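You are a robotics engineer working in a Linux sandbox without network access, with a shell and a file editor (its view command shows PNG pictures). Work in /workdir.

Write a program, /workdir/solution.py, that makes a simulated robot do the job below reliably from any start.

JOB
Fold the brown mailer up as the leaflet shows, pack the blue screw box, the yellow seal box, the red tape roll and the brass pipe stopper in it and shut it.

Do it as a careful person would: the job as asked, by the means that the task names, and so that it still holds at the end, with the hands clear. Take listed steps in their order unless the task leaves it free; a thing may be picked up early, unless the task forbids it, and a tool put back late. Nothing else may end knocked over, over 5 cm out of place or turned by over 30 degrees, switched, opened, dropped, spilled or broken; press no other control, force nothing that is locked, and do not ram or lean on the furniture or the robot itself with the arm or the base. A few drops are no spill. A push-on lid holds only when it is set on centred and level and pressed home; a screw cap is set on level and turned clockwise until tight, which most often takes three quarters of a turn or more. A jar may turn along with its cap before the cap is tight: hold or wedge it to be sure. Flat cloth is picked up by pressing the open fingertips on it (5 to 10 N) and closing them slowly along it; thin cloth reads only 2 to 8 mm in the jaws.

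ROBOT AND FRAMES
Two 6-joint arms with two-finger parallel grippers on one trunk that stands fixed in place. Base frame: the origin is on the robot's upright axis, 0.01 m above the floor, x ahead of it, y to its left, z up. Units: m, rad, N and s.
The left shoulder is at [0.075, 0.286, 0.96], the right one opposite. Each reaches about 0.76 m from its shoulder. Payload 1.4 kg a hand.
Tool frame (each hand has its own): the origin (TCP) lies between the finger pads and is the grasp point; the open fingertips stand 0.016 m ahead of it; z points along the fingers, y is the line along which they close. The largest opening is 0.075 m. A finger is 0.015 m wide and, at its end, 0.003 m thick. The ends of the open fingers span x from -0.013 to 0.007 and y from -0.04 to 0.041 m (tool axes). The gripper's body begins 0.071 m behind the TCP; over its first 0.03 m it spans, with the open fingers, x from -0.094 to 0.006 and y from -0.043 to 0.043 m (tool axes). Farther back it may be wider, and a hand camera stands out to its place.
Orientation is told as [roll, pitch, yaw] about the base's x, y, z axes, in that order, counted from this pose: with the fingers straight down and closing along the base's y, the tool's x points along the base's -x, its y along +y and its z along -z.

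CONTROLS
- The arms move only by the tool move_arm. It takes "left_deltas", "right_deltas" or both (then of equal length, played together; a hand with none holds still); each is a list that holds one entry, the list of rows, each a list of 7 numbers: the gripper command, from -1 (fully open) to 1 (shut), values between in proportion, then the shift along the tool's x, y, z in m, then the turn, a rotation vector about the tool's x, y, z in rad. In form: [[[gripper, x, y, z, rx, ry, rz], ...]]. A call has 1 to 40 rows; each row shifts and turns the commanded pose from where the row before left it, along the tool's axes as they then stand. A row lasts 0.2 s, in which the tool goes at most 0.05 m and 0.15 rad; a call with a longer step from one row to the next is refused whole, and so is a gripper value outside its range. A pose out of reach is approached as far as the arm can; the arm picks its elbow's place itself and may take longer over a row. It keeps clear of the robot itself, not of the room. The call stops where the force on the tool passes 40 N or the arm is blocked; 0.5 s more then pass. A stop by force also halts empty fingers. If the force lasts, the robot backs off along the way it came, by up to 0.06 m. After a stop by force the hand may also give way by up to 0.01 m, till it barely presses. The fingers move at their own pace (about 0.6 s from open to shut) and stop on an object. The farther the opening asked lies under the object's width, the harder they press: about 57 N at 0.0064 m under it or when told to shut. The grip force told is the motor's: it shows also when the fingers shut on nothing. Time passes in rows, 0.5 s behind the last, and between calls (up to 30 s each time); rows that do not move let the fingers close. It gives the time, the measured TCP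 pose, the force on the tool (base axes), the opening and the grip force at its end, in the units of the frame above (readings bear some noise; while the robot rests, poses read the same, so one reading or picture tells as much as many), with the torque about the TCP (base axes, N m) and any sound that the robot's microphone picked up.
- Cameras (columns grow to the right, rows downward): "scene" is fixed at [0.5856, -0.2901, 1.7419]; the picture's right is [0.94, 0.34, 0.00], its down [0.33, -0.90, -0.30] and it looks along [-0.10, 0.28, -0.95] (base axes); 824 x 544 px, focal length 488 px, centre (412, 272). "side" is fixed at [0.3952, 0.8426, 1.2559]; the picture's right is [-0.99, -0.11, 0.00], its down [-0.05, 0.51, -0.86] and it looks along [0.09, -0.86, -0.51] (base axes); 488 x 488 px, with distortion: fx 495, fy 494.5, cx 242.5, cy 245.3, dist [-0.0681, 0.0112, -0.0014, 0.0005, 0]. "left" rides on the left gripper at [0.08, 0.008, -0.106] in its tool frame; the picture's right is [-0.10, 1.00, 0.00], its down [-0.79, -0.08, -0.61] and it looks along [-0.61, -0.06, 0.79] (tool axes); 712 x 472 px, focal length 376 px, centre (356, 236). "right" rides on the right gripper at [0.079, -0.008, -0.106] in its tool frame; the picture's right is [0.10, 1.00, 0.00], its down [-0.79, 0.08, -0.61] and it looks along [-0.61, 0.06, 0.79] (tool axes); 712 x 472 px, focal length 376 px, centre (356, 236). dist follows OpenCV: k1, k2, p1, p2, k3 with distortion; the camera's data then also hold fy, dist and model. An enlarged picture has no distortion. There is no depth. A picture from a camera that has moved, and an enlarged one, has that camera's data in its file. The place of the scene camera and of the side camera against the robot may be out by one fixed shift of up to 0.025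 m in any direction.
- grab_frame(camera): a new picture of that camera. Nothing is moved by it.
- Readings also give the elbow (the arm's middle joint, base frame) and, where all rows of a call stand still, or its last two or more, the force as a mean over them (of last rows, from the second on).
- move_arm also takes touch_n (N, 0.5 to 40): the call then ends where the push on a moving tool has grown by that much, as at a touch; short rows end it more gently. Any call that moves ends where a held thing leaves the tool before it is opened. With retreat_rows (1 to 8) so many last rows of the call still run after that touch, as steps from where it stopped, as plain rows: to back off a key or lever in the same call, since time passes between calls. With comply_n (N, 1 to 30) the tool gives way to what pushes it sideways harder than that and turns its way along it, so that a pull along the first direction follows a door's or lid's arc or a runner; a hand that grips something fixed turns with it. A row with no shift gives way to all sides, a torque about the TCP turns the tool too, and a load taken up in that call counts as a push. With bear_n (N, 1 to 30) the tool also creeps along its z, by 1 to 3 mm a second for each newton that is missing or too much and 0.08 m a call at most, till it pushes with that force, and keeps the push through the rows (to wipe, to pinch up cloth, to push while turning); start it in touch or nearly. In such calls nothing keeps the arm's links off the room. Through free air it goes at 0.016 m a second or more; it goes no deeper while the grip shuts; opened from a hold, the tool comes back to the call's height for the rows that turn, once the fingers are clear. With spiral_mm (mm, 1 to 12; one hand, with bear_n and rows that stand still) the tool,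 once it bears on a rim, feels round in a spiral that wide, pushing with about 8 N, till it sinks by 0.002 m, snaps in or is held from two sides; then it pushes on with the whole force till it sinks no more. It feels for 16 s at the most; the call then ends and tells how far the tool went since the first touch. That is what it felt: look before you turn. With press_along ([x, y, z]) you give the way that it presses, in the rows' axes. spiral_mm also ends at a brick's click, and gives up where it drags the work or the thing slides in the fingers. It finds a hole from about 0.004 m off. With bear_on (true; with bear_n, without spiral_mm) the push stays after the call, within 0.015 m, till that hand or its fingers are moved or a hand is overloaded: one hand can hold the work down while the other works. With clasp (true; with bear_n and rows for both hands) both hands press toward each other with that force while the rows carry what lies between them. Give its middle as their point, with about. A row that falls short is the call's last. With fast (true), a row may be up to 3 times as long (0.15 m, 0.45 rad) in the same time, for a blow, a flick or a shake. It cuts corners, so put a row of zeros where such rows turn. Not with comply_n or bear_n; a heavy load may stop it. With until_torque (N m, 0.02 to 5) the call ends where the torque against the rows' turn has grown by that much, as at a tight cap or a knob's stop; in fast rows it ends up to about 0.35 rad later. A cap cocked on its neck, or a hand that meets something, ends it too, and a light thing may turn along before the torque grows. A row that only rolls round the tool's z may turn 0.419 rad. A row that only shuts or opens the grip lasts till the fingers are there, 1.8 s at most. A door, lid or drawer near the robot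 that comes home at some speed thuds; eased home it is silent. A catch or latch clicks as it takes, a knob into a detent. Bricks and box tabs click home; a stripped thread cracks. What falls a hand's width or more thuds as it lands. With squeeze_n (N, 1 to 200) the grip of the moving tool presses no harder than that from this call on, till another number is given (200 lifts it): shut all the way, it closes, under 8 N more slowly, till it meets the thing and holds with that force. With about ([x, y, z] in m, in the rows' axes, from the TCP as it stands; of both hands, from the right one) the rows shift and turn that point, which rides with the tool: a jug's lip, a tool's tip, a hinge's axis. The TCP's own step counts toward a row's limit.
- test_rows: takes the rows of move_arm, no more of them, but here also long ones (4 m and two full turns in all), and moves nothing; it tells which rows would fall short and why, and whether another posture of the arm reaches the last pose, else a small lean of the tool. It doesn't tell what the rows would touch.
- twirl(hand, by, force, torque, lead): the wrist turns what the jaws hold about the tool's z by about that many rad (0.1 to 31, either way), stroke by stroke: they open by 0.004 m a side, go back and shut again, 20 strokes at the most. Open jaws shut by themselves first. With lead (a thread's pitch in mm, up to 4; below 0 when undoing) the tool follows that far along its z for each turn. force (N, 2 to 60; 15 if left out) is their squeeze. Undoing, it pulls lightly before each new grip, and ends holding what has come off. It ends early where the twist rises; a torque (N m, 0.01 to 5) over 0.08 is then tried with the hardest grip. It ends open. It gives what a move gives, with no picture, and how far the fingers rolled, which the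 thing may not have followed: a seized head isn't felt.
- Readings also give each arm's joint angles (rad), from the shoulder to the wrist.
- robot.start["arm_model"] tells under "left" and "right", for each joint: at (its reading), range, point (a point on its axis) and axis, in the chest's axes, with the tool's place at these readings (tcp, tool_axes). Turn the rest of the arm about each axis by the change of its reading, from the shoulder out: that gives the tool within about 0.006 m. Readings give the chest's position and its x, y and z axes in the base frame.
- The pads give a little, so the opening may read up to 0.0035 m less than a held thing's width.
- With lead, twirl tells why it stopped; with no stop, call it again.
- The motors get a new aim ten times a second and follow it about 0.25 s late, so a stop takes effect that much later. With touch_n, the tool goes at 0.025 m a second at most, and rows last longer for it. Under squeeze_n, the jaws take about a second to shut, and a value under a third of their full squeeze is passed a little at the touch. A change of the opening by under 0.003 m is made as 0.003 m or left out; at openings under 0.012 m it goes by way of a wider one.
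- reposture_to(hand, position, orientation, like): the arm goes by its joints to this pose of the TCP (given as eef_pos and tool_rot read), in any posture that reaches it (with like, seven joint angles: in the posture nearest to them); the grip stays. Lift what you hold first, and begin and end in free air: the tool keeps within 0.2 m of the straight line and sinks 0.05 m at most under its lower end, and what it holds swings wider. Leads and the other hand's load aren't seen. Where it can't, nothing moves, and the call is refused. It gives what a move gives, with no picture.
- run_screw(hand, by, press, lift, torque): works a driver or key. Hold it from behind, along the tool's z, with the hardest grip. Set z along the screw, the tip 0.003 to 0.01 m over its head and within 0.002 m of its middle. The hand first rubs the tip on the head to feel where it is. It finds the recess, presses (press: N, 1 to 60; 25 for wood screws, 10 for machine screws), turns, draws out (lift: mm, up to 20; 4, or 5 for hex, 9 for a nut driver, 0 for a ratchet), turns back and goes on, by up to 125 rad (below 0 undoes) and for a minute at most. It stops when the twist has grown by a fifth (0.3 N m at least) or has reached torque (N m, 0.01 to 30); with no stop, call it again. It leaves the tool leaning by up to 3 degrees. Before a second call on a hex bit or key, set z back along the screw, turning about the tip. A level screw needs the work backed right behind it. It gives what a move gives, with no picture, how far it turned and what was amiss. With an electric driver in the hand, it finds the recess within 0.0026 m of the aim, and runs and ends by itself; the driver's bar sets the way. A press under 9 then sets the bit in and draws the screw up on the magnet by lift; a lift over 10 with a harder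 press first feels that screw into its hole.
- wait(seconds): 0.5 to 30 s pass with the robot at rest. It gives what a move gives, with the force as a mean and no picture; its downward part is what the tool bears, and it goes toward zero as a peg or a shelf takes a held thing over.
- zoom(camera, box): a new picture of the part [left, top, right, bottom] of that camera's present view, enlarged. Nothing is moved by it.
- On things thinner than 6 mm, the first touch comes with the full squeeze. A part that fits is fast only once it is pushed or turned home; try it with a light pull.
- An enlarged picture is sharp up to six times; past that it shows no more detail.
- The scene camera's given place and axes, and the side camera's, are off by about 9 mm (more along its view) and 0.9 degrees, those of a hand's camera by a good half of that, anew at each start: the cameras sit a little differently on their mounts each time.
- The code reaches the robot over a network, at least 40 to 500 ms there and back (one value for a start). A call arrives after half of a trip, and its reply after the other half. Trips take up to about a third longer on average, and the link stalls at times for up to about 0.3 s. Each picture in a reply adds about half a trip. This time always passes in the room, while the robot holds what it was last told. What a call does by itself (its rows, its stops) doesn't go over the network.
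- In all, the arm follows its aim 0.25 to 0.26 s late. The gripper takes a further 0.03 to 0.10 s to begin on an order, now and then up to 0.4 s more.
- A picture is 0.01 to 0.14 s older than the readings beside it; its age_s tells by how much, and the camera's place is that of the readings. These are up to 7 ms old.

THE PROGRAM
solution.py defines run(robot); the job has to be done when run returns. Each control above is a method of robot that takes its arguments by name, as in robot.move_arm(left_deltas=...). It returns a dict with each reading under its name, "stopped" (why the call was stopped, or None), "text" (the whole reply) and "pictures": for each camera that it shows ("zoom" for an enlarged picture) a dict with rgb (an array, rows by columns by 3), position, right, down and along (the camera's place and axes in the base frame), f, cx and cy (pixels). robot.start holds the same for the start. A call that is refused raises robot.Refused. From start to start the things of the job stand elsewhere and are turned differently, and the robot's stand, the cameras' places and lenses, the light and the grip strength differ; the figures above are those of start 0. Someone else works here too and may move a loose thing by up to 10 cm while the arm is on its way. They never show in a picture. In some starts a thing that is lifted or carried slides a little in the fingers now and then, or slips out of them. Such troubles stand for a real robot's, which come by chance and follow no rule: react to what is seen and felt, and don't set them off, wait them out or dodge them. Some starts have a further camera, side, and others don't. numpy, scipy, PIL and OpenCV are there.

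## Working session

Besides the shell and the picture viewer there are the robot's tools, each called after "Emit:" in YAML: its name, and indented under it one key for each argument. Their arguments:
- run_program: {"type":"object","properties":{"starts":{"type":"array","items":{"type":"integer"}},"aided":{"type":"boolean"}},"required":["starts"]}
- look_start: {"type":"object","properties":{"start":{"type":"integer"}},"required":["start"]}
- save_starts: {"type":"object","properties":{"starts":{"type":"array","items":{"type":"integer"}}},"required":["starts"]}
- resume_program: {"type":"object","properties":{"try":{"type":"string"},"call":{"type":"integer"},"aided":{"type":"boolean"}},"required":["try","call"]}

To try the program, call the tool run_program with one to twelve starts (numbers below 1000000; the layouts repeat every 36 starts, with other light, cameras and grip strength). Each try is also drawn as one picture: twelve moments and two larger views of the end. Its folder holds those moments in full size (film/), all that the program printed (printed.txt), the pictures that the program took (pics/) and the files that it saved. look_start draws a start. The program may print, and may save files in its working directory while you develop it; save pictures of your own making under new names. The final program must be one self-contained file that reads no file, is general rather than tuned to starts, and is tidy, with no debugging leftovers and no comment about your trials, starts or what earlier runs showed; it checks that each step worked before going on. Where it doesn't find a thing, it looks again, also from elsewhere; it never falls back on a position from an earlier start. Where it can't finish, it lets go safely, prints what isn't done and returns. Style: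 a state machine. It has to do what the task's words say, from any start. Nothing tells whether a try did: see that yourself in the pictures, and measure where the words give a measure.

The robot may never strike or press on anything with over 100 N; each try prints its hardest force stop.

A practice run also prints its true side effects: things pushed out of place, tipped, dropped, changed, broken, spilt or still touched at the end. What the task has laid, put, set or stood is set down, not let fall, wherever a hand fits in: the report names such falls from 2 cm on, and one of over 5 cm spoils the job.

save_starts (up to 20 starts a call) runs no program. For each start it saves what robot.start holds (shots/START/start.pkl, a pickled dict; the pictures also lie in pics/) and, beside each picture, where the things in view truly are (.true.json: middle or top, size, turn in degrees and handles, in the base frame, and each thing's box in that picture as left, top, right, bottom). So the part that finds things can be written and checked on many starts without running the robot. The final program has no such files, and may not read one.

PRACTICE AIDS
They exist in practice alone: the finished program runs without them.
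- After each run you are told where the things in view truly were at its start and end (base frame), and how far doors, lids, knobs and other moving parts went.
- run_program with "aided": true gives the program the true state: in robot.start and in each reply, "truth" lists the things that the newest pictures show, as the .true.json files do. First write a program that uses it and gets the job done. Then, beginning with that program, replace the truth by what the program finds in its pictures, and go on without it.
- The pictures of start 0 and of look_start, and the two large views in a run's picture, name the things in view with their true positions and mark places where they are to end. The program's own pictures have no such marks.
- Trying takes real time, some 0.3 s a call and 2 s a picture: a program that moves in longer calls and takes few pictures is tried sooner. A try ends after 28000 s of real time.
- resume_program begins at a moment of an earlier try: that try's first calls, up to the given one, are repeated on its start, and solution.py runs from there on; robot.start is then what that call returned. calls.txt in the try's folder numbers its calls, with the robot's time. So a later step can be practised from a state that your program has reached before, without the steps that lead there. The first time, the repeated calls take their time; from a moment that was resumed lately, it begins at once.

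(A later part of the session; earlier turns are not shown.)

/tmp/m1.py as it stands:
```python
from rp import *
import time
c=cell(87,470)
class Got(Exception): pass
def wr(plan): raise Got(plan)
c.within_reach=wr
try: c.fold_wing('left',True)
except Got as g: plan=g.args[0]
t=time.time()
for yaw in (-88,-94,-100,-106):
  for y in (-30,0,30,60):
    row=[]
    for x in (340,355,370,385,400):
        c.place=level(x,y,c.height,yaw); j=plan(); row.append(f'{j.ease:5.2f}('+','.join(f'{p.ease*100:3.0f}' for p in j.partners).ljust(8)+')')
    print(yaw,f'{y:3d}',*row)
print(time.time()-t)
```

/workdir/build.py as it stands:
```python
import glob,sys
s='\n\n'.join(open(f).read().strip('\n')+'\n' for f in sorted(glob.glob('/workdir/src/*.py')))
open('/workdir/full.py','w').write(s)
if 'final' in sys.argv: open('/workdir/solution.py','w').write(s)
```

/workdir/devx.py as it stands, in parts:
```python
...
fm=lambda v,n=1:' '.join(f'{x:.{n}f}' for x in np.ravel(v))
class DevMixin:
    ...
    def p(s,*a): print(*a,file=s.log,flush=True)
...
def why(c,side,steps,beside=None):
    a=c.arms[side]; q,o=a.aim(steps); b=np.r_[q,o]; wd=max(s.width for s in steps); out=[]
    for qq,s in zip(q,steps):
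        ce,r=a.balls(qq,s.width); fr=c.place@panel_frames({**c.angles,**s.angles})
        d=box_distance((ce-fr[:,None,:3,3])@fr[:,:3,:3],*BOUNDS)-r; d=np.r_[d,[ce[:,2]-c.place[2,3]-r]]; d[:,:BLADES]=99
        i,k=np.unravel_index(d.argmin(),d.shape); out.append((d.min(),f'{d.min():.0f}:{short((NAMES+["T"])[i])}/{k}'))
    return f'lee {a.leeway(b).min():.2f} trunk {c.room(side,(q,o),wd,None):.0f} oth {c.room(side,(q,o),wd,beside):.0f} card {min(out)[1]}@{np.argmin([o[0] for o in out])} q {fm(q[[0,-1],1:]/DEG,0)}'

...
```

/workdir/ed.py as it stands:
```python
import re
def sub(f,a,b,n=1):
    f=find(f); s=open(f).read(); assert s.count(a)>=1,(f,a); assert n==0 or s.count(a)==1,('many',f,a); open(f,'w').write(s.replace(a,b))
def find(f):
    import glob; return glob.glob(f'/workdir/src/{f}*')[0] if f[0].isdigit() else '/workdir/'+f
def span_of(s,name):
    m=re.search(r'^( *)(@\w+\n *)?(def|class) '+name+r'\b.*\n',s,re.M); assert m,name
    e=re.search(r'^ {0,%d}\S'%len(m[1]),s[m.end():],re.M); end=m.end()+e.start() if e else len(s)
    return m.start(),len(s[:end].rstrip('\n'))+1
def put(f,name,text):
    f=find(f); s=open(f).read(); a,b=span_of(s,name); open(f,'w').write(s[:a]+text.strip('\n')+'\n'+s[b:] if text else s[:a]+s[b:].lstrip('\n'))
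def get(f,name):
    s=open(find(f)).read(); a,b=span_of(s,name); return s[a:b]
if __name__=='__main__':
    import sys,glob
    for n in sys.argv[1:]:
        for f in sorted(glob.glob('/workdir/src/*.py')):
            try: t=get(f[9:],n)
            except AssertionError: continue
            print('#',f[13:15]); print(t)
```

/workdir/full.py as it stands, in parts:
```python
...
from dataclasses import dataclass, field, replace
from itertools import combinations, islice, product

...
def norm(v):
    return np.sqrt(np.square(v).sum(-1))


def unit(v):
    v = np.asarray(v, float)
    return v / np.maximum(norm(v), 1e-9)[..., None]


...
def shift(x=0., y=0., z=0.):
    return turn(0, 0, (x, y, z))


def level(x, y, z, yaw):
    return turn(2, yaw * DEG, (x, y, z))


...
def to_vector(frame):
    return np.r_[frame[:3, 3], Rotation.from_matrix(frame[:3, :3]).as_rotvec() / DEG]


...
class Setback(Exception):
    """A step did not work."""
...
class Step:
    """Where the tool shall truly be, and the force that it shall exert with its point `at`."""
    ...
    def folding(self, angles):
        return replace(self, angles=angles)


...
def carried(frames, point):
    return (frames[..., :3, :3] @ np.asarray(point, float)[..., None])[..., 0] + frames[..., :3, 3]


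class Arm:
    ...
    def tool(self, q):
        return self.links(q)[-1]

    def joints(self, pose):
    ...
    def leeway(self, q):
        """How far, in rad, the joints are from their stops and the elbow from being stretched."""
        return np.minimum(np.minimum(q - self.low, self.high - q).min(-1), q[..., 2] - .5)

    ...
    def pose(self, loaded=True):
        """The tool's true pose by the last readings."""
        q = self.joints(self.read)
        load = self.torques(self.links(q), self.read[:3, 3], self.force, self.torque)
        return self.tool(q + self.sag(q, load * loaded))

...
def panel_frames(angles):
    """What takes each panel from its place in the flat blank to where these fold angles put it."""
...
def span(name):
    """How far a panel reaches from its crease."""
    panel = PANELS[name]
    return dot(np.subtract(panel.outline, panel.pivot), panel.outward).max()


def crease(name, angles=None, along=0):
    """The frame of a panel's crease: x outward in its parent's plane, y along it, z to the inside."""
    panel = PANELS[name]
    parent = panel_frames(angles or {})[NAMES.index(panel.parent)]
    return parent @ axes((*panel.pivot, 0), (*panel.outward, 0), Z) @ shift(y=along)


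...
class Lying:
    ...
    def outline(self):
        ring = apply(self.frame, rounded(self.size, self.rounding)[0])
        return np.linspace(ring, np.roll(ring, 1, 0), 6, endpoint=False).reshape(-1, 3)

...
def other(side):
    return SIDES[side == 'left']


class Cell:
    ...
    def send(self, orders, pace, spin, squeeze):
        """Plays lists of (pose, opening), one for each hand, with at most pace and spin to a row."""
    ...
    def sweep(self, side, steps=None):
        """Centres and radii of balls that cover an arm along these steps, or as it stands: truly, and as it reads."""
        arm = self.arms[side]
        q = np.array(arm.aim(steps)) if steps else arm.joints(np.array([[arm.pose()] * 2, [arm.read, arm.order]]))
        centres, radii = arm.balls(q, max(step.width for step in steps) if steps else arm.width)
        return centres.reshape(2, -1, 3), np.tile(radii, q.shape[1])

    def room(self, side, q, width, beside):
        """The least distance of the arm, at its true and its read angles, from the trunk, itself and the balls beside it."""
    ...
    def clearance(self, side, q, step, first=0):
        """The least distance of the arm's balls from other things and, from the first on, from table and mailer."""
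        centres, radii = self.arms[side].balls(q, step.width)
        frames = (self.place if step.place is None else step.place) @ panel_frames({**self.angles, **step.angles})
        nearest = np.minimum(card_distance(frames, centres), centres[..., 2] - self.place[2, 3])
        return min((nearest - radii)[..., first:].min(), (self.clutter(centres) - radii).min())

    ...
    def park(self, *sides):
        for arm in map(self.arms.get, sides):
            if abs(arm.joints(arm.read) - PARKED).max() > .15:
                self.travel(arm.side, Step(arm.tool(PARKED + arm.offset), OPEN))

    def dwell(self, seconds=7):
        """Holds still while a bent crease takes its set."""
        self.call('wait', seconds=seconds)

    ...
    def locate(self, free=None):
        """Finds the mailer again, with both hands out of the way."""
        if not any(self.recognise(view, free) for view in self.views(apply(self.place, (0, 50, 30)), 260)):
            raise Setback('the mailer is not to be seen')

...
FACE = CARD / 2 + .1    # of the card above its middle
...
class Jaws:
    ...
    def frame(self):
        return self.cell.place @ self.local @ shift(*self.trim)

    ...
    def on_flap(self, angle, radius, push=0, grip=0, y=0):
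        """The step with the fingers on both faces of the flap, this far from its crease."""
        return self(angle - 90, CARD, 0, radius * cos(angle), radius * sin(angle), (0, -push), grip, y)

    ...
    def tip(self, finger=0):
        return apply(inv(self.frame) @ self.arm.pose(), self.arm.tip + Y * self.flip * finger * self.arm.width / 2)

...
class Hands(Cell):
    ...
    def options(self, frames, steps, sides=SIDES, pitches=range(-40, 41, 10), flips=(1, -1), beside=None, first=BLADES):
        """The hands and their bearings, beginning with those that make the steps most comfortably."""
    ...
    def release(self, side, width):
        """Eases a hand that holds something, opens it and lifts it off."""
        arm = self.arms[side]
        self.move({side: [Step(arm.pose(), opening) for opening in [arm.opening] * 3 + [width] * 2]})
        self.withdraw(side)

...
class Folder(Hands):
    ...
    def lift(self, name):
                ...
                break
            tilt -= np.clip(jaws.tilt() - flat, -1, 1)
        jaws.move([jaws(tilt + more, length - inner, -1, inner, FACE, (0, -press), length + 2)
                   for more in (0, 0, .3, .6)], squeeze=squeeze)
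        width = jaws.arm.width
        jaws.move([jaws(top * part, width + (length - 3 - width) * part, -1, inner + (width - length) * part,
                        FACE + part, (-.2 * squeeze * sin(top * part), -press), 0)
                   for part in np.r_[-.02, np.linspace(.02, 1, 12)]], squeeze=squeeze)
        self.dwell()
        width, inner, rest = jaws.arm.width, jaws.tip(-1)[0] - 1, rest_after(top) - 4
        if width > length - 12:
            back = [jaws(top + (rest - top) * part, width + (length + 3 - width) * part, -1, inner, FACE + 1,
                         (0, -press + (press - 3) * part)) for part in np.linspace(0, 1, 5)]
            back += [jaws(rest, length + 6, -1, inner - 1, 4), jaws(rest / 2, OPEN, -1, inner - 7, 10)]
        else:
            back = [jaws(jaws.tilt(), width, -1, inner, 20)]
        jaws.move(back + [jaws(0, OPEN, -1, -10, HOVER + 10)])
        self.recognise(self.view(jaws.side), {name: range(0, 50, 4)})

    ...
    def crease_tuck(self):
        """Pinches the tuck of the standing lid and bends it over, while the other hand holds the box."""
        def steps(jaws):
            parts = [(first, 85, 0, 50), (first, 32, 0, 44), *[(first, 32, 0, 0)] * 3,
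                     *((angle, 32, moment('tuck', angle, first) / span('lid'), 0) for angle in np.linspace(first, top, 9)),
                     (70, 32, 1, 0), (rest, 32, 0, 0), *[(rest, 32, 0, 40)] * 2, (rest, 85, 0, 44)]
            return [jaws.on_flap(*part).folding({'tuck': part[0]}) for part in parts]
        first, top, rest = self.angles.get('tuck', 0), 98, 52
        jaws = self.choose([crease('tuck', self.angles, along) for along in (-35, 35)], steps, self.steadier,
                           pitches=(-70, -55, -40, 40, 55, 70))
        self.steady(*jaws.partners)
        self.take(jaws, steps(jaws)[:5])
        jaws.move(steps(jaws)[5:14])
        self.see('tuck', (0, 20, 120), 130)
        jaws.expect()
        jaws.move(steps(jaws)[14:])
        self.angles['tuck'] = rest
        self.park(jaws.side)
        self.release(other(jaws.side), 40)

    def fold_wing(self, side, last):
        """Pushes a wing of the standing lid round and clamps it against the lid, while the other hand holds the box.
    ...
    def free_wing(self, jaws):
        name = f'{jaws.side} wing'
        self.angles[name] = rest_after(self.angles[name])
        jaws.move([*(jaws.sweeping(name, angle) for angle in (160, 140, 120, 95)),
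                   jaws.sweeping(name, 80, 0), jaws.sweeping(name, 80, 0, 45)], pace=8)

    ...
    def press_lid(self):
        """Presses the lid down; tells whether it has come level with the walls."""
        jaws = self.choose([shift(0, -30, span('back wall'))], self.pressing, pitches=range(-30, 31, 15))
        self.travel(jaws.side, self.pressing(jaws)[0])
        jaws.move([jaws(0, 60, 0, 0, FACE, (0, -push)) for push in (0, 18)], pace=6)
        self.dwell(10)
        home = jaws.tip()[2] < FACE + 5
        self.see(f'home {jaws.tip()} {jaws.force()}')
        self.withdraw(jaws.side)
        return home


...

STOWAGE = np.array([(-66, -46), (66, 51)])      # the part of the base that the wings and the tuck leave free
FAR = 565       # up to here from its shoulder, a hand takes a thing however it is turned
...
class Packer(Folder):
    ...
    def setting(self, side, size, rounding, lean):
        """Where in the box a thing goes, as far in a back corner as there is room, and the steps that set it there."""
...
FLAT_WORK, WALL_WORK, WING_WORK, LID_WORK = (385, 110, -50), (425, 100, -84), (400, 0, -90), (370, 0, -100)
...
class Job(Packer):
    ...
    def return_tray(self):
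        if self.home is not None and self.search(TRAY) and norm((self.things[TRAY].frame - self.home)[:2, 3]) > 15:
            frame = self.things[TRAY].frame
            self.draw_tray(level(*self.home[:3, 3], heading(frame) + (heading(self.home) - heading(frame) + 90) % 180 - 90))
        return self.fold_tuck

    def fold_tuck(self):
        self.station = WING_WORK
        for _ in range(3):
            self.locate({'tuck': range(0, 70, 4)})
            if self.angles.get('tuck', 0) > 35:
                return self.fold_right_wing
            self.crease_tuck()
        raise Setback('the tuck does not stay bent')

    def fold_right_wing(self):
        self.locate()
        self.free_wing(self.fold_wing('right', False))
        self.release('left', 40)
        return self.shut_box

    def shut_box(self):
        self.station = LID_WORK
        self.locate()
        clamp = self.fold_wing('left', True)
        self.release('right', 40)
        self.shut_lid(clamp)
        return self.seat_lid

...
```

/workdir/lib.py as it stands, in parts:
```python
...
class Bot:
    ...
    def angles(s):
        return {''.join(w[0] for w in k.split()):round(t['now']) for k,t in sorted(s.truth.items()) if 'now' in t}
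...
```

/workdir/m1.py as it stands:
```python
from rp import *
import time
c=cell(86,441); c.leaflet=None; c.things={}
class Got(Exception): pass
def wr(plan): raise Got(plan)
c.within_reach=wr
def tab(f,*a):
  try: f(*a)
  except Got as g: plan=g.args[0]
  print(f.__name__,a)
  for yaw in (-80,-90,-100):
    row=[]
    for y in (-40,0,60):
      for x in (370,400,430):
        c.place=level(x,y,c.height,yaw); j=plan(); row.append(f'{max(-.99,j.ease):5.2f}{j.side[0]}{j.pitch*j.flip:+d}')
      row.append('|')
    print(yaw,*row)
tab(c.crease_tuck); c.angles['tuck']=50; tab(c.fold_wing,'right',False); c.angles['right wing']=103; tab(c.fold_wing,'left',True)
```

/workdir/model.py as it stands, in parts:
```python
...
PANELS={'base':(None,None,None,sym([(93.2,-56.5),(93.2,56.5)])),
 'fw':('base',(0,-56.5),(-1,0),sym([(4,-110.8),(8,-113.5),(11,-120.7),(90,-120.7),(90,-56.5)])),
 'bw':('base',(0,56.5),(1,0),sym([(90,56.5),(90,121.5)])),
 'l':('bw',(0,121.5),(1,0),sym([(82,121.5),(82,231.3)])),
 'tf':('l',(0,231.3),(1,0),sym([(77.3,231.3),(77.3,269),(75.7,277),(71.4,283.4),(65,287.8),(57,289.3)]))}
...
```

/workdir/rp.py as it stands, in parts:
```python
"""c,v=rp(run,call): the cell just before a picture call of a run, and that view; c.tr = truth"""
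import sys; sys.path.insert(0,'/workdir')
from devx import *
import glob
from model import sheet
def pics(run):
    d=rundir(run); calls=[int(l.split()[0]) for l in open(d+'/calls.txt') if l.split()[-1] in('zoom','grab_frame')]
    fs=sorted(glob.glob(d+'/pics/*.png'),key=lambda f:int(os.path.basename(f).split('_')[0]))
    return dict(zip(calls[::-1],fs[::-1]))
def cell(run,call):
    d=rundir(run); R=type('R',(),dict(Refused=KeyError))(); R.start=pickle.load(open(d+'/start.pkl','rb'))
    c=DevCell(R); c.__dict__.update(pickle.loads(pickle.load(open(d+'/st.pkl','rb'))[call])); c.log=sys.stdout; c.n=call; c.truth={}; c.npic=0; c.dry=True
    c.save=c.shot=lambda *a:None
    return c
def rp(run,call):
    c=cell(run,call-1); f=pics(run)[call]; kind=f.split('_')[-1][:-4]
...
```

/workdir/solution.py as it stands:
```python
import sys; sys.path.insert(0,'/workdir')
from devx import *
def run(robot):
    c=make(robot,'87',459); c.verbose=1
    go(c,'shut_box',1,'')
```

```bash
cd /workdir && cat > m2.py <<'E'
from rp import *
c=cell(86,441); c.leaflet=None; c.things={}
for top in (70,85,98):
  def steps(j):
    return [j.on_flap(*p).folding({'tuck':p[0]}) for p in [(0,85,0,50),(0,32,0,44),*((a,32,2,0) for a in np.linspace(0,top,5)),(top/2,32,0,40),(top/2,85,0,44)]]
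  for x,y,yaw in ((400,0,-90),(430,0,-90),(400,60,-90),(400,100,-85),(400,0,-75),(400,60,-75),(400,60,-105),(440,60,-100)):
    c.place=level(x,y,c.height,yaw)
    o=c.options([crease('tuck',c.angles,a) for a in (-45,0,45)],steps,pitches=range(-100,101,20))
    print(top,x,y,yaw,*[f'{j.side[0]}{j.flip:+d} {j.pitch} x{j.local[0,3]:.0f} {j.ease:.2f} |' for j in o[:2]],why(c,o[0].side,steps(o[0]))[:50])
E
OMP_NUM_THREADS=1 python3 m2.py
```

```text
70 400 0 -90 r-1 40 x45 0.19 | r-1 40 x0 0.19 | lee 0.19 trunk 110 oth 110 card 28:tf/18@4 q 35 50
70 430 0 -90 l-1 -40 x-45 0.18 | r+1 40 x45 0.18 | lee 0.18 trunk 108 oth 108 card 27:tf/18@5 q 36 61
70 400 60 -90 l-1 -40 x-45 0.22 | l+1 -40 x45 0.17 | lee 0.22 trunk 112 oth 112 card 27:tf/18@5 q 27 74
70 400 100 -85 l+1 -40 x45 0.25 | l-1 -40 x-45 0.24 | lee 0.25 trunk 109 oth 109 card 15:tf/53@5 q 31 56
70 400 0 -75 l+1 -40 x0 0.47 | l+1 -40 x-45 0.45 | lee 0.47 trunk 111 oth 111 card 28:tf/17@5 q 28 62
70 400 60 -75 l+1 -40 x45 0.43 | l+1 -40 x0 0.43 | lee 0.43 trunk 113 oth 113 card 15:tf/53@5 q 29 60
70 400 60 -105 r-1 40 x45 0.52 | r-1 40 x0 0.33 | lee 0.52 trunk 109 oth 109 card 28:tf/18@5 q 27 63
70 440 60 -100 r-1 60 x0 0.49 | r-1 60 x45 0.44 | lee 0.49 trunk 112 oth 112 card 11:tf/18@4 q 32 67
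85 400 0 -90 l-1 -60 x-45 0.13 | l+1 -60 x45 0.12 | lee 0.13 trunk 106 oth 106 card 7:llw/21@6 q 26 90
85 430 0 -90 l-1 -60 x-45 0.15 | r+1 60 x45 0.14 | lee 0.15 trunk 109 oth 109 card 7:llw/21@6 q 33 79
85 400 60 -90 l-1 -60 x-45 0.13 | r-1 60 x-45 0.11 | lee 0.13 trunk 106 oth 106 card 7:llw/21@6 q 28 86
85 400 100 -85 r-1 60 x0 0.16 | r-1 80 x45 0.12 | lee 0.16 trunk 74 oth 74 card 10:rlw/53@6 q 42 50 
85 400 0 -75 l+1 -40 x45 0.29 | l+1 -40 x0 0.18 | lee 0.29 trunk 49 oth 49 card 15:tf/53@5 q 37 47 6
85 400 60 -75 r+1 60 x45 0.27 | l+1 -40 x45 0.16 | lee 0.27 trunk 95 oth 95 card 6:rlw/22@6 q 49 52 7
85 400 60 -105 r-1 40 x0 0.25 | r-1 40 x45 0.14 | lee 0.25 trunk 46 oth 46 card 27:tf/18@4 q 37 48 6
85 440 60 -100 r-1 60 x0 0.15 | r-1 60 x-45 0.11 | lee 0.15 trunk 77 oth 77 card 10:rlw/53@6 q 32 67 
98 400 0 -90 l+1 -80 x45 -0.04 | r-1 80 x-45 -0.11 | lee -0.04 trunk 83 oth 83 card -25:llw/53@1 q 23 9
98 430 0 -90 l-1 -60 x0 -0.03 | r-1 80 x-45 -0.03 | lee -0.03 trunk 101 oth 101 card -12:llw/21@6 q 33
98 400 60 -90 r-1 80 x0 -0.08 | r-1 60 x-45 -0.11 | lee -0.08 trunk 85 oth 85 card -15:rlw/53@1 q 24 9
98 400 100 -85 r-1 60 x-45 -0.02 | r-1 80 x45 -0.05 | lee -0.02 trunk 54 oth 54 card 0:rlw/53@6 q 50 37 
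98 400 0 -75 l+1 -100 x45 -0.01 | r+1 80 x45 -0.03 | lee -0.01 trunk 106 oth 106 card -25:l/53@0 q 27 1
98 400 60 -75 r-1 80 x0 -0.00 | r+1 60 x45 -0.02 | lee -0.00 trunk 100 oth 100 card -15:rlw/53@1 q 38
98 400 60 -105 r-1 80 x-45 -0.02 | r-1 100 x0 -0.06 | lee -0.02 trunk 64 oth 64 card -25:rlw/53@1 q 22 1
98 440 60 -100 r-1 60 x-45 -0.00 | l+1 -80 x45 -0.01 | lee -0.00 trunk 68 oth 68 card 0:rlw/53@6 q 40 55 
```

```bash
cd /workdir && python3 - <<'E'
from ed import *
sub('70',"(70, 32, 1, 0), (rest,","(60, 32, 1, 0), (rest,")
sub('70',"0), 98, 52","0), 76, 43")
sub('70',"for along in (-35, 35)]","for along in (-45, 0, 45)]")
sub('70',"pitches=(-70, -55, -40, 40, 55, 70))","pitches=(-62, -54, -46, -38, 38, 46, 54, 62))")
sub('70',"        self.see('tuck', (0, 20, 120), 130)\n","        self.dwell()\n        self.see('tuck', (0, 20, 120), 130)\n")
sub('90','''        return self.fold_tuck

    def fold_tuck''','''        return self.fold_right_wing

    def fold_right_wing(self):
        self.station = WING_WORK
        self.locate()
        self.free_wing(self.fold_wing('right', False))
        self.release('left', 40)
        return self.fold_tuck

    def fold_tuck''')
s=open(find('90')).read(); a=s.rindex('    def fold_right_wing'); b=s.index('    def shut_box'); open(find('90'),'w').write(s[:a]+s[b:])
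put('90','fold_tuck','''
    def fold_tuck(self):
        self.locate()
        self.crease_tuck()
        self.locate({'tuck': range(0, 70, 4)})
        if self.angles['tuck'] < 30:
            raise Setback('the tuck does not stay bent')
        return self.shut_box
''')
sub('m1.py',"tab(c.crease_tuck); c.angles['tuck']=50; tab(c.fold_wing,'right',False); c.angles['right wing']=103;","c.angles['right wing']=103; tab(c.crease_tuck); c.angles['tuck']=43;")
sub('m1.py',"(-80,-90,-100)","(-80,-90,-100,-108)")
E
python3 build.py; OMP_NUM_THREADS=1 python3 m1.py; ./rs 87 459 fold_tuck 1 "" "c.verbose=1"
```

```text
crease_tuck ()
-80  0.21l-38  0.22l-38  0.33l-46 |  0.21l-38  0.22l-38  0.22l-38 |  0.29r-54  0.19r+46  0.17l-38 |
-90  0.15l-38  0.19r+38  0.21r+46 |  0.14r-38  0.24r-46  0.31l-54 |  0.22r-38  0.20l+38  0.20l+46 |
-100  0.21l+38  0.19r-38  0.22r-38 |  0.22r-38  0.22r-38  0.22r-38 |  0.22r-38  0.22r-38  0.32r-46 |
-108  0.22r-38  0.22r-38  0.22r-38 |  0.22r-38  0.22r-38  0.22r-38 |  0.22r-38  0.22r-38  0.22r-38 |
fold_wing ('left', True)
-80 -0.99l-54 -0.99l-54 -0.99l-54 | -0.99l-54 -0.05l-54 -0.02l-54 | -0.00l-48 -0.99l-48 -0.99l-48 |
-90  0.02l-54  0.06l-54 -0.99l-54 |  0.06l-48 -0.03l-48 -0.02l-48 |  0.09l-48 -0.99l-48 -0.99l-48 |
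-100  0.25l-48  0.19l-48  0.01l-48 |  0.30l-48  0.24l-48  0.05l-54 |  0.21l-48  0.13l-54 -0.99l-54 |
-108  0.16l-54 -0.99l-42 -0.99l-42 |  0.11l-54 -0.99l-42 -0.99l-42 |  0.00l-54 -0.99l-54 -0.99l-48 |
```

Emit:
resume_program:
  try: "087_start20"
  call: 459
  aided: true

```text
start 20: the program ran to its end; ended at 1537 s after 29 calls; force stops 0; side effects: none; picture: runs/090_start20/film.png
truly, at the start (base frame, m): brown mailer middle [0.323, 0.13, 0.76], turned -52.0 degrees; blue screw box middle [0.643, -0.18, 0.771], turned -55.0 degrees; brown mailer inside top [0.327, 0.133, 0.762], turned -52.0 degrees; yellow seal box middle [0.66, -0.098, 0.771], turned -55.0 degrees; red tape roll middle [0.554, -0.158, 0.771], turned -59.0 degrees; brass pipe stopper middle [0.585, -0.226, 0.773], turned -59.0 degrees; brown mailer front wall middle [0.254, 0.075, 0.76], turned to 0.0 degrees (shut 90.0, open 0.0); brown mailer right front ear middle [0.326, -0.014, 0.76], turned to -0.0 degrees (shut 90.0, open 0.0); brown mailer left front ear middle [0.183, 0.166, 0.76], turned to -0.0 degrees (shut 90.0, open 0.0); brown mailer right outer wall middle [0.401, 0.031, 0.76], turned to -0.0 degrees (shut 90.0, open 0.0); brown mailer right wall top middle [0.424, 0.003, 0.76], turned to 0.0 degrees (shut 90.0, open 0.0); brown mailer left outer wall middle [0.245, 0.229, 0.76], turned to -0.0 degrees (shut 90.0, open 0.0); brown mailer back wall middle [0.393, 0.185, 0.76], turned to -0.0 degrees (shut 90.0, open 0.0); brown mailer right inner wall middle [0.445, -0.025, 0.76], turned to 0.0 degrees (shut 90.0, open 0.0); brown mailer right back ear middle [0.463, 0.094, 0.76], turned to 0.0 degrees (shut 90.0, open 0.0); brown mailer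 left wall top middle [0.223, 0.257, 0.76], turned to 0.0 degrees (shut 90.0, open 0.0)
truly, at the end (base frame, m): brown mailer middle [0.379, -0.01, 0.76], turned -91.0 degrees; blue screw box middle [0.419, 0.03, 0.77], turned -91.0 degrees; brown mailer inside top [0.383, -0.01, 0.762], turned -91.0 degrees; yellow seal box middle [0.4, -0.061, 0.77], turned -2.0 degrees; red tape roll middle [0.368, 0.034, 0.77], turned -148.0 degrees; brass pipe stopper middle [0.359, -0.065, 0.772], turned -62.0 degrees; brown mailer front wall middle [0.322, -0.009, 0.793], turned to 89.1 degrees (shut 90.0, open 0.0); brown mailer left wall top middle [0.381, 0.08, 0.826], turned to 88.1 degrees (shut 90.0, open 0.0); brown mailer left front ear middle [0.349, 0.08, 0.792], turned to 89.5 degrees (shut 90.0, open 0.0); brown mailer left inner wall middle [0.381, 0.076, 0.794], turned to 91.3 degrees (shut 90.0, open 0.0); brown mailer left outer wall middle [0.381, 0.083, 0.793], turned to 89.6 degrees (shut 90.0, open 0.0); brown mailer lid middle [0.437, -0.012, 0.88], turned to -0.0 degrees (shut 90.0, open 0.0); brown mailer tuck flap middle [0.417, -0.011, 0.956], turned to 43.8 degrees (shut 90.0, open 0.0); brown mailer left lid wing middle [0.439, 0.094, 0.88], turned to 0.3 degrees (shut 90.0, open 0.0); brown mailer right wall top middle [0.377, -0.101, 0.825], turned to 88.9 degrees (shut 90.0, open 0.0); brown mailer right lid wing middle [0.412, -0.088, 0.881], turned to 102.1 degrees (shut 90.0, open 0.0)
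truly, parts that move: brown mailer front wall turns from 90 (shut) to 0 (open) degrees: 0 at the start, 0 to 90.4 on the way, 89.1 at the end; brown mailer right front ear turns from 90 (shut) to 0 (open) degrees: -0 at the start, -0 to 89.5 on the way, 89.5 at the end; brown mailer left front ear turns from 90 (shut) to 0 (open) degrees: -0 at the start, -0 to 89.5 on the way, 89.5 at the end; brown mailer right outer wall turns from 90 (shut) to 0 (open) degrees: -0 at the start, -0 to 89.6 on the way, 89.6 at the end; brown mailer right wall top turns from 90 (shut) to 0 (open) degrees: 0 at the start, 0 to 88.9 on the way, 88.9 at the end; brown mailer left outer wall turns from 90 (shut) to 0 (open) degrees: -0 at the start, -0 to 89.6 on the way, 89.6 at the end; brown mailer back wall turns from 90 (shut) to 0 (open) degrees: -0 at the start, -0 to 90.3 on the way, 89.5 at the end; brown mailer right inner wall turns from 90 (shut) to 0 (open) degrees: 0 at the start, 0 to 90.5 on the way, 90.5 at the end
Setback in shut_box: the right arm finds no free way
```

```bash
cd /workdir && ./lg 90 | grep -v "take\|draw\|lag -"
```

```text
#### 090_start20
== 459 fold_tuck
V0 c463 0.86/402 d 1 -4 0 -1 | lwt88 rlw102
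choose right -1 38 45 57 175 ease 0.14 | -1 30 -55 -56
 c470 crease_tuck in 7.9 -3.3 31.9 out 9.9 31.4 a-14.3 w2.1 F 1 -0 0
S1 c472 tuck lwt88 rlw102 tf77 @-10 9 0 y2 t0 blue:-41 38 10/1/0 yellow:50 22 10/0/0 red:-
 c473 crease_tuck in 50.0 -1.1 75.5 out 80.1 43.4 a-46.8 w44.0 F -0 -1 -0
V2 c480 0.73/354 d 2 -1 -0 -0 tf=44/81 | lwt88 rlw102
== 480 shut_box
V3 c481 0.73/353 d 0 -0 0 -0 | lwt88 rlw102
bring 387 -2 -91 -> 370 -20 -94 0.16
tow 1 right 0 0.33
!! 487 the right arm finds no free way
   at shut_box fold_wing choose choose within_reach bring locate <genexpr> views park trav
S4 c488 failed lwt88 rlw102 tf44 @-11 8 1 y3 t0 blue:-41 39 10/0/0 yellow:51 22 10/-1/0 re
```

```bash
cd /workdir && python3 - <<'E'
from rp import *
c=cell(90,487); a=c.arms['right']
print(why(c,'right',[Step(a.pose(),44)])); print(why(c,'right',[Step(a.pose(),75)]))
P=inv(c.place)@a.pose(); print(P[:3])
for h in (0,20,50,80,110): 
  for inw in (0,.3,1):
    p=a.pose(); w=unit((a.shoulder-p[:3,3])*[1,1,0]); print(h,inw,why(c,'right',[Step(shift(*w*h*inw+h*Z)@p,75)])[:48],end=' | ')
  print()
import time; t=time.time()
try: c.park('right')
except Exception as e: print(repr(e),time.time()-t)
E
```

```text
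lee 0.40 trunk 104 oth 104 card 36:tf/24@0 q 41 74 65 90 -32 41 74 65 90 -32
lee 0.40 trunk 99 oth 99 card 25:tf/24@0 q 41 74 65 90 -32 41 74 65 90 -32
[[  1.    0.    0.  -29.2]
 [  0.   -1.    0.  -57.6]
 [  0.   -0.   -1.  110.2]]
0 0 lee 0.40 trunk 99 oth 99 card 25:tf/24@0 q 41 74 | 0 0.3 lee 0.40 trunk 99 oth 99 card 25:tf/24@0 q 41 74 | 0 1 lee 0.40 trunk 99 oth 99 card 25:tf/24@0 q 41 74 | 
20 0 lee 0.33 trunk 103 oth 103 card 13:tf/24@0 q 40  | 20 0.3 lee 0.35 trunk 99 oth 99 card 16:tf/24@0 q 39 73 | 20 1 lee 0.39 trunk 91 oth 91 card 23:tf/24@0 q 35 79 | 
50 0 lee 0.22 trunk 105 oth 105 card 14:tf/18@0 q 40  | 50 0.3 lee 0.26 trunk 101 oth 101 card 22:tf/18@0 q 36  | 50 1 lee 0.34 trunk 80 oth 80 card 43:tf/18@0 q 27 85 | 
80 0 lee 0.10 trunk 105 oth 105 card 30:tf/20@0 q 40  | 80 0.3 lee 0.17 trunk 107 oth 107 card 40:tf/18@0 q 33  | 80 1 lee 0.28 trunk 78 oth 78 card 67:tf/18@0 q 20 88 | 
110 0 lee -0.05 trunk 94 oth 94 card 55:tf/20@0 q 42 4 | 110 0.3 lee 0.07 trunk 111 oth 111 card 65:tf/20@0 q 31  | 110 1 lee 0.20 trunk 92 oth 92 card 97:tf/18@0 q 13 90 | 
Setback('the right arm finds no free way') 1.2171778678894043
```

```bash
cd /workdir && python3 - <<'E'
from ed import *
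put('50','travel','''
    def find_way(self, side, step, margin):
        """The shortest way, as joint angles, on which a hand gets to a step with this margin all round, or None."""
        arm, beside = self.arms[side], self.sweep(other(side))
        ends = np.array([arm.joints(arm.order), arm.aim([step])[1][0]])
        hand = Step(step.pose, max(arm.width, step.width))

        def free(q):
            true = q + arm.offset
            return np.array([self.room(side, (true, q), hand.width, beside), self.clearance(side, true, hand),
                             arm.leeway(q).min() * 500, 500 - abs(arm.tool(q)[..., 1, 3]).max()])

        def raised(q, height, lean):
            pose = arm.tool(q)
            inward = unit((arm.shoulder - pose[:3, 3]) * [1, 1, 0]) * lean
            return np.clip(arm.joints(shift(*(inward + Z) * height) @ pose), arm.low + .05, arm.high - .05)

        def leg(a, b):
            return np.linspace(marks[a], marks[b], int(abs(marks[b] - marks[a]).max() / .07) + 2)[1:]
        need, chance = np.minimum(margin, np.minimum(*map(free, ends)) - [2, 2, 2, 30]), np.random.default_rng(margin)
        marks = [raised(*how) for how in product([*ends, ends.mean(0)], (50, 110, 180), (.2, 1))]
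        marks += [q + chance.normal(0, spread, 6) for q, spread in product(marks, (.15, .3, .45, .6))]
        marks = np.array([*ends, *(q for q in marks if all(free(q) >= need))])
        apart = cdist(marks, marks, w=(4, 4, 3, 1, 1, .3))
        queue, reached = [(apart[0, k] + apart[k, 1], apart[0, k], [0, k]) for k in range(1, len(marks))], {0}
        heapify(queue)
        while queue:
            _, far, route = heappop(queue)
            if route[-1] not in reached and all(free(leg(*route[-2:])) >= need):
                if route[-1] == 1:
                    return np.concatenate(list(map(leg, route, route[1:])))
                reached.add(route[-1])
                for k, more in enumerate(apart[route[-1]]):
                    heappush(queue, (far + more + apart[k, 1], far + more, route + [k]))
        return None

    def travel(self, side, step, squeeze=200):
        """Takes a hand through free air to a step."""
        arm = self.arms[side]
        for margin in (15, 5):
            if (path := self.find_way(side, step, margin)) is not None:
                self.send({side: [(pose, step.width) for pose in arm.tool(path)]}, 48, 8.4, squeeze)
                if norm(to_vector(inv(arm.order) @ arm.read) / np.repeat([8, 3], 3)) > 1 + arm.load:
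                    arm.order = arm.read
                return
        raise Setback(f'the {side} arm finds no free way')
''')
sub('10','from itertools','from heapq import heapify, heappop, heappush\nfrom itertools')
E
./rs 90 480 shut_box 1 "" "c.verbose=1"; python3 - <<'E'
from rp import *
c=cell(90,487); a=c.arms['right']
import time; t=time.time(); p=c.find_way('right',Step(a.tool(PARKED+a.offset),OPEN),15); print(len(p),time.time()-t)
E
```

```text
35 0.19011712074279785
```

Emit:
resume_program:
  try: "090_start20"
  call: 480
  aided: true

```text
start 20: the program ran to its end; ended at 1641 s after 39 calls; force stops 0; side effects: none; picture: runs/091_start20/film.png
truly, at the start (base frame, m): brown mailer middle [0.323, 0.13, 0.76], turned -52.0 degrees; blue screw box middle [0.643, -0.18, 0.771], turned -55.0 degrees; brown mailer inside top [0.327, 0.133, 0.762], turned -52.0 degrees; yellow seal box middle [0.66, -0.098, 0.771], turned -55.0 degrees; red tape roll middle [0.554, -0.158, 0.771], turned -59.0 degrees; brass pipe stopper middle [0.585, -0.226, 0.773], turned -59.0 degrees; brown mailer front wall middle [0.254, 0.075, 0.76], turned to 0.0 degrees (shut 90.0, open 0.0); brown mailer right front ear middle [0.326, -0.014, 0.76], turned to -0.0 degrees (shut 90.0, open 0.0); brown mailer left front ear middle [0.183, 0.166, 0.76], turned to -0.0 degrees (shut 90.0, open 0.0); brown mailer right outer wall middle [0.401, 0.031, 0.76], turned to -0.0 degrees (shut 90.0, open 0.0); brown mailer right wall top middle [0.424, 0.003, 0.76], turned to 0.0 degrees (shut 90.0, open 0.0); brown mailer left outer wall middle [0.245, 0.229, 0.76], turned to -0.0 degrees (shut 90.0, open 0.0); brown mailer back wall middle [0.393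, 0.185, 0.76], turned to -0.0 degrees (shut 90.0, open 0.0); brown mailer right inner wall middle [0.445, -0.025, 0.76], turned to 0.0 degrees (shut 90.0, open 0.0); brown mailer right back ear middle [0.463, 0.094, 0.76], turned to 0.0 degrees (shut 90.0, open 0.0); brown mailer left wall top middle [0.223, 0.257, 0.76], turned to 0.0 degrees (shut 90.0, open 0.0)
truly, at the end (base frame, m): brown mailer middle [0.376, -0.015, 0.76], turned -92.0 degrees; blue screw box middle [0.416, 0.026, 0.77], turned -92.0 degrees; brown mailer inside top [0.38, -0.015, 0.762], turned -92.0 degrees; yellow seal box middle [0.398, -0.066, 0.77], turned -2.0 degrees; red tape roll middle [0.365, 0.024, 0.77], turned -149.0 degrees; brass pipe stopper middle [0.355, -0.07, 0.772], turned -63.0 degrees; brown mailer right front ear middle [0.341, -0.104, 0.792], turned to 89.5 degrees (shut 90.0, open 0.0); brown mailer right wall top middle [0.373, -0.105, 0.826], turned to 88.8 degrees (shut 90.0, open 0.0); brown mailer right outer wall middle [0.373, -0.108, 0.793], turned to 89.6 degrees (shut 90.0, open 0.0); brown mailer right inner wall middle [0.373, -0.101, 0.794], turned to 90.6 degrees (shut 90.0, open 0.0); brown mailer right lid wing middle [0.372, -0.092, 0.806], turned to 101.9 degrees (shut 90.0, open 0.0); brown mailer right back ear middle [0.404, -0.106, 0.791], turned to 89.5 degrees (shut 90.0, open 0.0); brown mailer left wall top middle [0.38, 0.075, 0.826], turned to 88.0 degrees (shut 90.0, open 0.0); brown mailer left outer wall middle [0.38, 0.079, 0.793], turned to 89.6 degrees (shut 90.0, open 0.0); brown mailer tuck flap middle [0.323, -0.013, 0.805], turned to 94.7 degrees (shut 90.0, open 0.0)
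truly, parts that move: brown mailer front wall turns from 90 (shut) to 0 (open) degrees: 0 at the start, 0 to 90.4 on the way, 89.2 at the end; brown mailer right front ear turns from 90 (shut) to 0 (open) degrees: -0 at the start, -0 to 89.5 on the way, 89.5 at the end; brown mailer left front ear turns from 90 (shut) to 0 (open) degrees: -0 at the start, -0 to 89.5 on the way, 89.5 at the end; brown mailer right outer wall turns from 90 (shut) to 0 (open) degrees: -0 at the start, -0 to 89.6 on the way, 89.6 at the end; brown mailer right wall top turns from 90 (shut) to 0 (open) degrees: 0 at the start, 0 to 88.9 on the way, 88.8 at the end; brown mailer left outer wall turns from 90 (shut) to 0 (open) degrees: -0 at the start, -0 to 89.6 on the way, 89.6 at the end; brown mailer back wall turns from 90 (shut) to 0 (open) degrees: -0 at the start, -0 to 91.2 on the way, 91.2 at the end; brown mailer right inner wall turns from 90 (shut) to 0 (open) degrees: 0 at the start, 0 to 90.6 on the way, 90.6 at the end
The mailer is folded, packed and shut.
```

```bash
cd /workdir && ./lg 90 | grep -v "take\|draw\|lag -"
```

```text
#### 091_start20
== 480 shut_box
V0 c481 0.73/352 d 0 0 -0 0 | lwt88 rlw102
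bring 387 -2 -91 -> 370 -20 -94 0.16
tow 1 right 0 0.33
V1 c488 0.72/337 d 1 -2 -0 1 | lwt88 rlw102
choose left -1 48 -82 57 108 ease 0.15 | 1 -30 30 -56 | -1 44 25 57
 c492 fold_wing in -35.3 0.7 9.3 out -35.4 1.6 a-90.7 w7.7 F 1 -1 1
S2 c493 sweep llw172 lwt88 tf43 @-10 6 1 y2 t0 blue:-41 39 10/0/0 yellow:51 23 10/0/0 red:
tuck -1 44 0.16
 c498 shut_lid in -15.9 -6.2 32.1 out -41.0 -14.7 a-118.3 w53.2 F 6 1 -1
 c499 shut_lid in -15.5 -6.0 32.0 out -36.5 -5.1 a-119.5 w42.7 F 9 -1 1
S3 c501 V llw172 lwt88 l2 rlw102 tf115 @-8 7 2 y3 t1 blue:-41 39 9/0/1 yellow:50 22 9/-1/1
 c502 shut_lid in -15.9 -6.8 31.1 out -36.7 -6.1 a-119.2 w42.6 F 5 -0 -1
 c503 free_wing in 53.0 2.3 39.0 out 52.9 -19.2 a-90.1 w58.2 F 0 -1 -0
  c504 STOP stopped in row 12 (right hand): the held thing left the tool; the commanded po
 c505 shut_lid in -73.5 -5.1 98.1 out -60.3 59.6 a-71.2 w40.7 F 5 1 2
S4 c506 lower [ 6.  -1.4  1.3] llw103 lwt88 l53 rlw102 tf113 @-9 8 1 y3 t0 blue:-41 39 10/
 c507 shut_lid in -96.8 -6.4 134.7 out -97.9 62.7 a-90.8 w72.0 F 24 -8 2
S5 c508 lower lwt88 l83 rlw102 tf96 @-4 7 1 y1 t0 blue:-43 39 10/0/0 yellow:50 23 10/0/0 r
== 509 seat_lid
V6 c512 0.93/394 d 3 -1 0 -1 | lwt88 rlw102 tf96
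choose right -1 0 0 -30 65 ease 0.25
 c514 press_lid in -29.6 -2.3 7.9 out 30.0 7.6 a-0.2 w59.6 F -4 3 34
S7 c516 home [ 0.8 -2.2  6.1] [  2.1  -2.3 -30.5] llw110 lwt88 l85 rlw102 tf95 @-9 9 1 y2 
V8 c519 0.61/255 d -1 -0 -0 -0 | lwt88 rlw102 tf95
V9 c519 0.54/221 d -1 -0 -0 0 | lwt88 rlw102 tf95
V10 c519 0.57/243 d 0 -0 0 0 | lwt88 rlw102 tf95
V11 c519 0.68/294 d -1 -0 -0 -0 | lwt88 rlw102 tf95
V12 c519 0.56/231 d -1 -0 -0 -0 | lwt88 rlw102 tf95
V13 c519 0.83/347 d -1 -0 -0 -0 | lwt88 rlw102 tf95
```

```bash
cd /workdir; python3 - <<'E'
from rp import *
print(np.round(PANELS['right wing'].outline).tolist(), span('right wing'), span('tuck')); print(np.round(PANELS['tuck'].outline).tolist())
for L in (85,90,92):
  for W in (97,103):
    a={n:90 for n in NAMES[1:]}; a.update({'lid':L,'right wing':W})
    k=EDGE_PANEL==NAMES.index('right wing'); p=carried(panel_frames(a)[EDGE_PANEL[k]],EDGE_POINT[k])
    for h in (17.4,21.4):
        q=p[p[:,2]<h]
        if len(q): print(L,W,h,'x',fm([q[:,0].min(),q[:,0].max()]),'y',fm([q[:,1].min(),q[:,1].max()]),'z',fm(q[:,2].min()))
E
```

```text
[[82.0, 124.0], [91.0, 125.0], [100.0, 128.0], [110.0, 135.0], [119.0, 144.0], [128.0, 156.0], [138.0, 170.0], [138.0, 204.0], [82.0, 224.0]] 55.69999999999999 58.0
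[[77.0, 231.0], [77.0, 269.0], [76.0, 277.0], [71.0, 283.0], [65.0, 288.0], [57.0, 289.0], [-57.0, 289.0], [-65.0, 288.0], [-71.0, 283.0], [-76.0, 277.0], [-77.0, 269.0], [-77.0, 231.0]]
85 97 17.4 x 75.2 75.6 y -29.0 8.3 z 14.4
85 97 21.4 x 75.2 76.2 y -31.5 16.3 z 14.4
85 103 17.4 x 69.5 69.9 y -20.0 5.8 z 15.4
85 103 21.4 x 69.5 70.9 y -31.4 13.7 z 15.4
90 97 17.4 x 75.2 76.1 y -29.1 17.8 z 9.7
90 97 21.4 x 75.2 76.5 y -30.1 20.3 z 9.7
90 103 17.4 x 69.5 70.9 y -28.2 17.8 z 10.7
90 103 21.4 x 69.5 71.8 y -30.1 20.3 z 10.7
92 97 17.4 x 75.2 76.5 y -28.5 22.0 z 6.9
92 97 21.4 x 75.2 76.8 y -29.6 26.9 z 6.9
92 103 17.4 x 69.5 71.2 y -27.5 19.5 z 7.9
92 103 21.4 x 69.5 72.4 y -29.6 26.9 z 7.9
```

```bash
cd /workdir && python3 - <<'E'
from rp import *
c=cell(86,377)
for lim in (59,61):
 full.STOWAGE[:,0]=(-lim,lim)
 for b,y in product(((56,32,16),(32,56,16)),((52,36,16),(36,52,16))):
    c.packed={}; out=[]
    for n,s,r in zip(GOODS,(b,y,(47,47,16),(26,26,19)),(0,0,23.5,13)):
        s=np.array(s,float); t,_,_=c.setting('right',s,r,30); p=t.frame[:3,3]
        g=min([k.beside(t.outline()).min() for k in c.packed.values()]+[99]); f=min([k.beside(p+np.array(list(product((-s[0]/2-6,s[0]/2+6),(-10,0,10),[0])))).min() for k in c.packed.values()]+[99])
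        c.packed[n]=t; out.append(f'{fm(p[:2],0)} g{g:.0f} f{f:.0f} |')
    print(lim,b[0],y[0],*out)
E
```

```text
59 56 52 -31 35 g99 f99 | 33 21 g10 f4 | -36 -12 g8 f14 | 46 -19 g9 f12 |
59 56 36 -31 35 g99 f99 | 41 25 g26 f20 | -36 -12 g8 f22 | 46 -22 g8 f11 |
59 32 52 -43 23 g99 f99 | 33 33 g34 f28 | 36 -18 g9 f23 | -46 -29 g11 f14 |
59 32 36 -43 23 g99 f99 | 41 25 g50 f44 | 0 -22 g8 f8 | -46 -29 g10 f4 |
61 56 52 -33 35 g99 f99 | 35 33 g14 f8 | -38 -12 g8 f22 | 48 -8 g10 f13 |
61 56 36 -33 35 g99 f99 | 43 25 g30 f24 | -38 -12 g8 f22 | 48 -22 g8 f11 |
61 32 52 -45 23 g99 f99 | 35 33 g38 f32 | 38 -18 g9 f23 | -48 -29 g11 f14 |
61 32 36 -45 23 g99 f99 | 43 25 g54 f48 | 0 -20 g8 f5 | 48 -22 g8 f6 |
```

```bash
cd /workdir && python3 - <<'E'
from ed import *
sub('80','[(-66, -46), (66, 51)]','[(-60, -46), (60, 51)]')
sub('70','jaws(0, 60, 0, 0, FACE, (0, -push)) for push in (0, 18)]','jaws(0, 60, 0, 0, -1, (0, -push)) for push in (0, 14)]')
sub('70','jaws.tip()[2] < FACE + 5','jaws.tip()[2] < 3')
E
python3 build.py; cat plan36.py; grep -n "def \|class " dry.py
```

```text
"""offline feasibility of the whole job: plan36.py "starts" [first state] [last state] [v]"""
import sys; sys.path.insert(0,'/workdir')
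from dry import *
import t_room,io,traceback
from multiprocessing import Pool
ROOMS=pickle.load(open('/workdir/rooms.pkl','rb'))
def one(n):
    t=time.time(); c=t_room.cell(n,DevCell); c.setup(); f=Fake(); f.start=c.robot.start; c.robot=f; c.dry=True
    T=t_room.truth(n); tray,c.leaflet,pts=ROOMS[n]; c.things={TRAY:tray}; c.table=fence(np.r_[apply(c.place,EDGE_POINT),tray.outline(),pts])
    for k in GOODS: c.things[k]=Lying(level(*np.array(T[k]['centre'][:2])*1000,c.height+2.6,T[k]['yaw']),np.array(KINDS[k].size,float),KINDS[k].rounding)
    r=np.random.default_rng(n+int(os.environ.get('SEED',0)))
    for a in c.arms.values(): a.offset=r.normal(0,1.8,6).clip(-4,4)*DEG
    first=sys.argv[2] if len(sys.argv)>2 else 'centre_blank'; last=sys.argv[3] if len(sys.argv)>3 else ''
    if first!='centre_blank':
        try: c.__dict__.update(pickle.load(open(f'/tmp/dry/{n}_{first}.pkl','rb')))
        except FileNotFoundError: return f'{n}: no state'
    f.attach(c); c.log=io.StringIO(); c.survey=lambda k:None; state=getattr(c,first); res='ok'
    try:
        while state:
            pickle.dump({k:v for k,v in c.__dict__.items() if k not in('robot','log','survey')},open(f'/tmp/dry/{n}_{state.__name__}.pkl','wb'))
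            if state.__name__==last: break
            c.p('==',state.__name__); state=state()
    except Setback as e: res=f'FAIL {state.__name__}/{[x.name for x in traceback.extract_tb(e.__traceback__)][2:]}: {e}'
    L=c.log.getvalue(); open(f'/tmp/dry/{n}.log','w').write(L)
    if 'v' in sys.argv: print(L)
    out=[]
    for l in L.split('\n'):
        w=l.split()
        if l.startswith('=='): st=''.join(x[0] for x in w[1].split('_'))
        if l.startswith('bring') and w[1:4]!=w[5:8]: out.append(st+':'+','.join(w[5:8]))
        if l.startswith('tray'): out.append('T'+','.join(w[4:7])[:-3])
    return f'{n}: {res} {time.time()-t:.0f}s '+' '.join(out)
if __name__=='__main__':
    with Pool(2) as p:
        for r in p.imap(one,eval(sys.argv[1])): print(r,flush=True)
4:def rec(c,v,free=None):
7:class Fake:
9:    class Refused(Exception): pass
10:    def attach(s,c):
15:    def wait(s,**k): return s.move_arm()
16:    def move_arm(s,**k):
```

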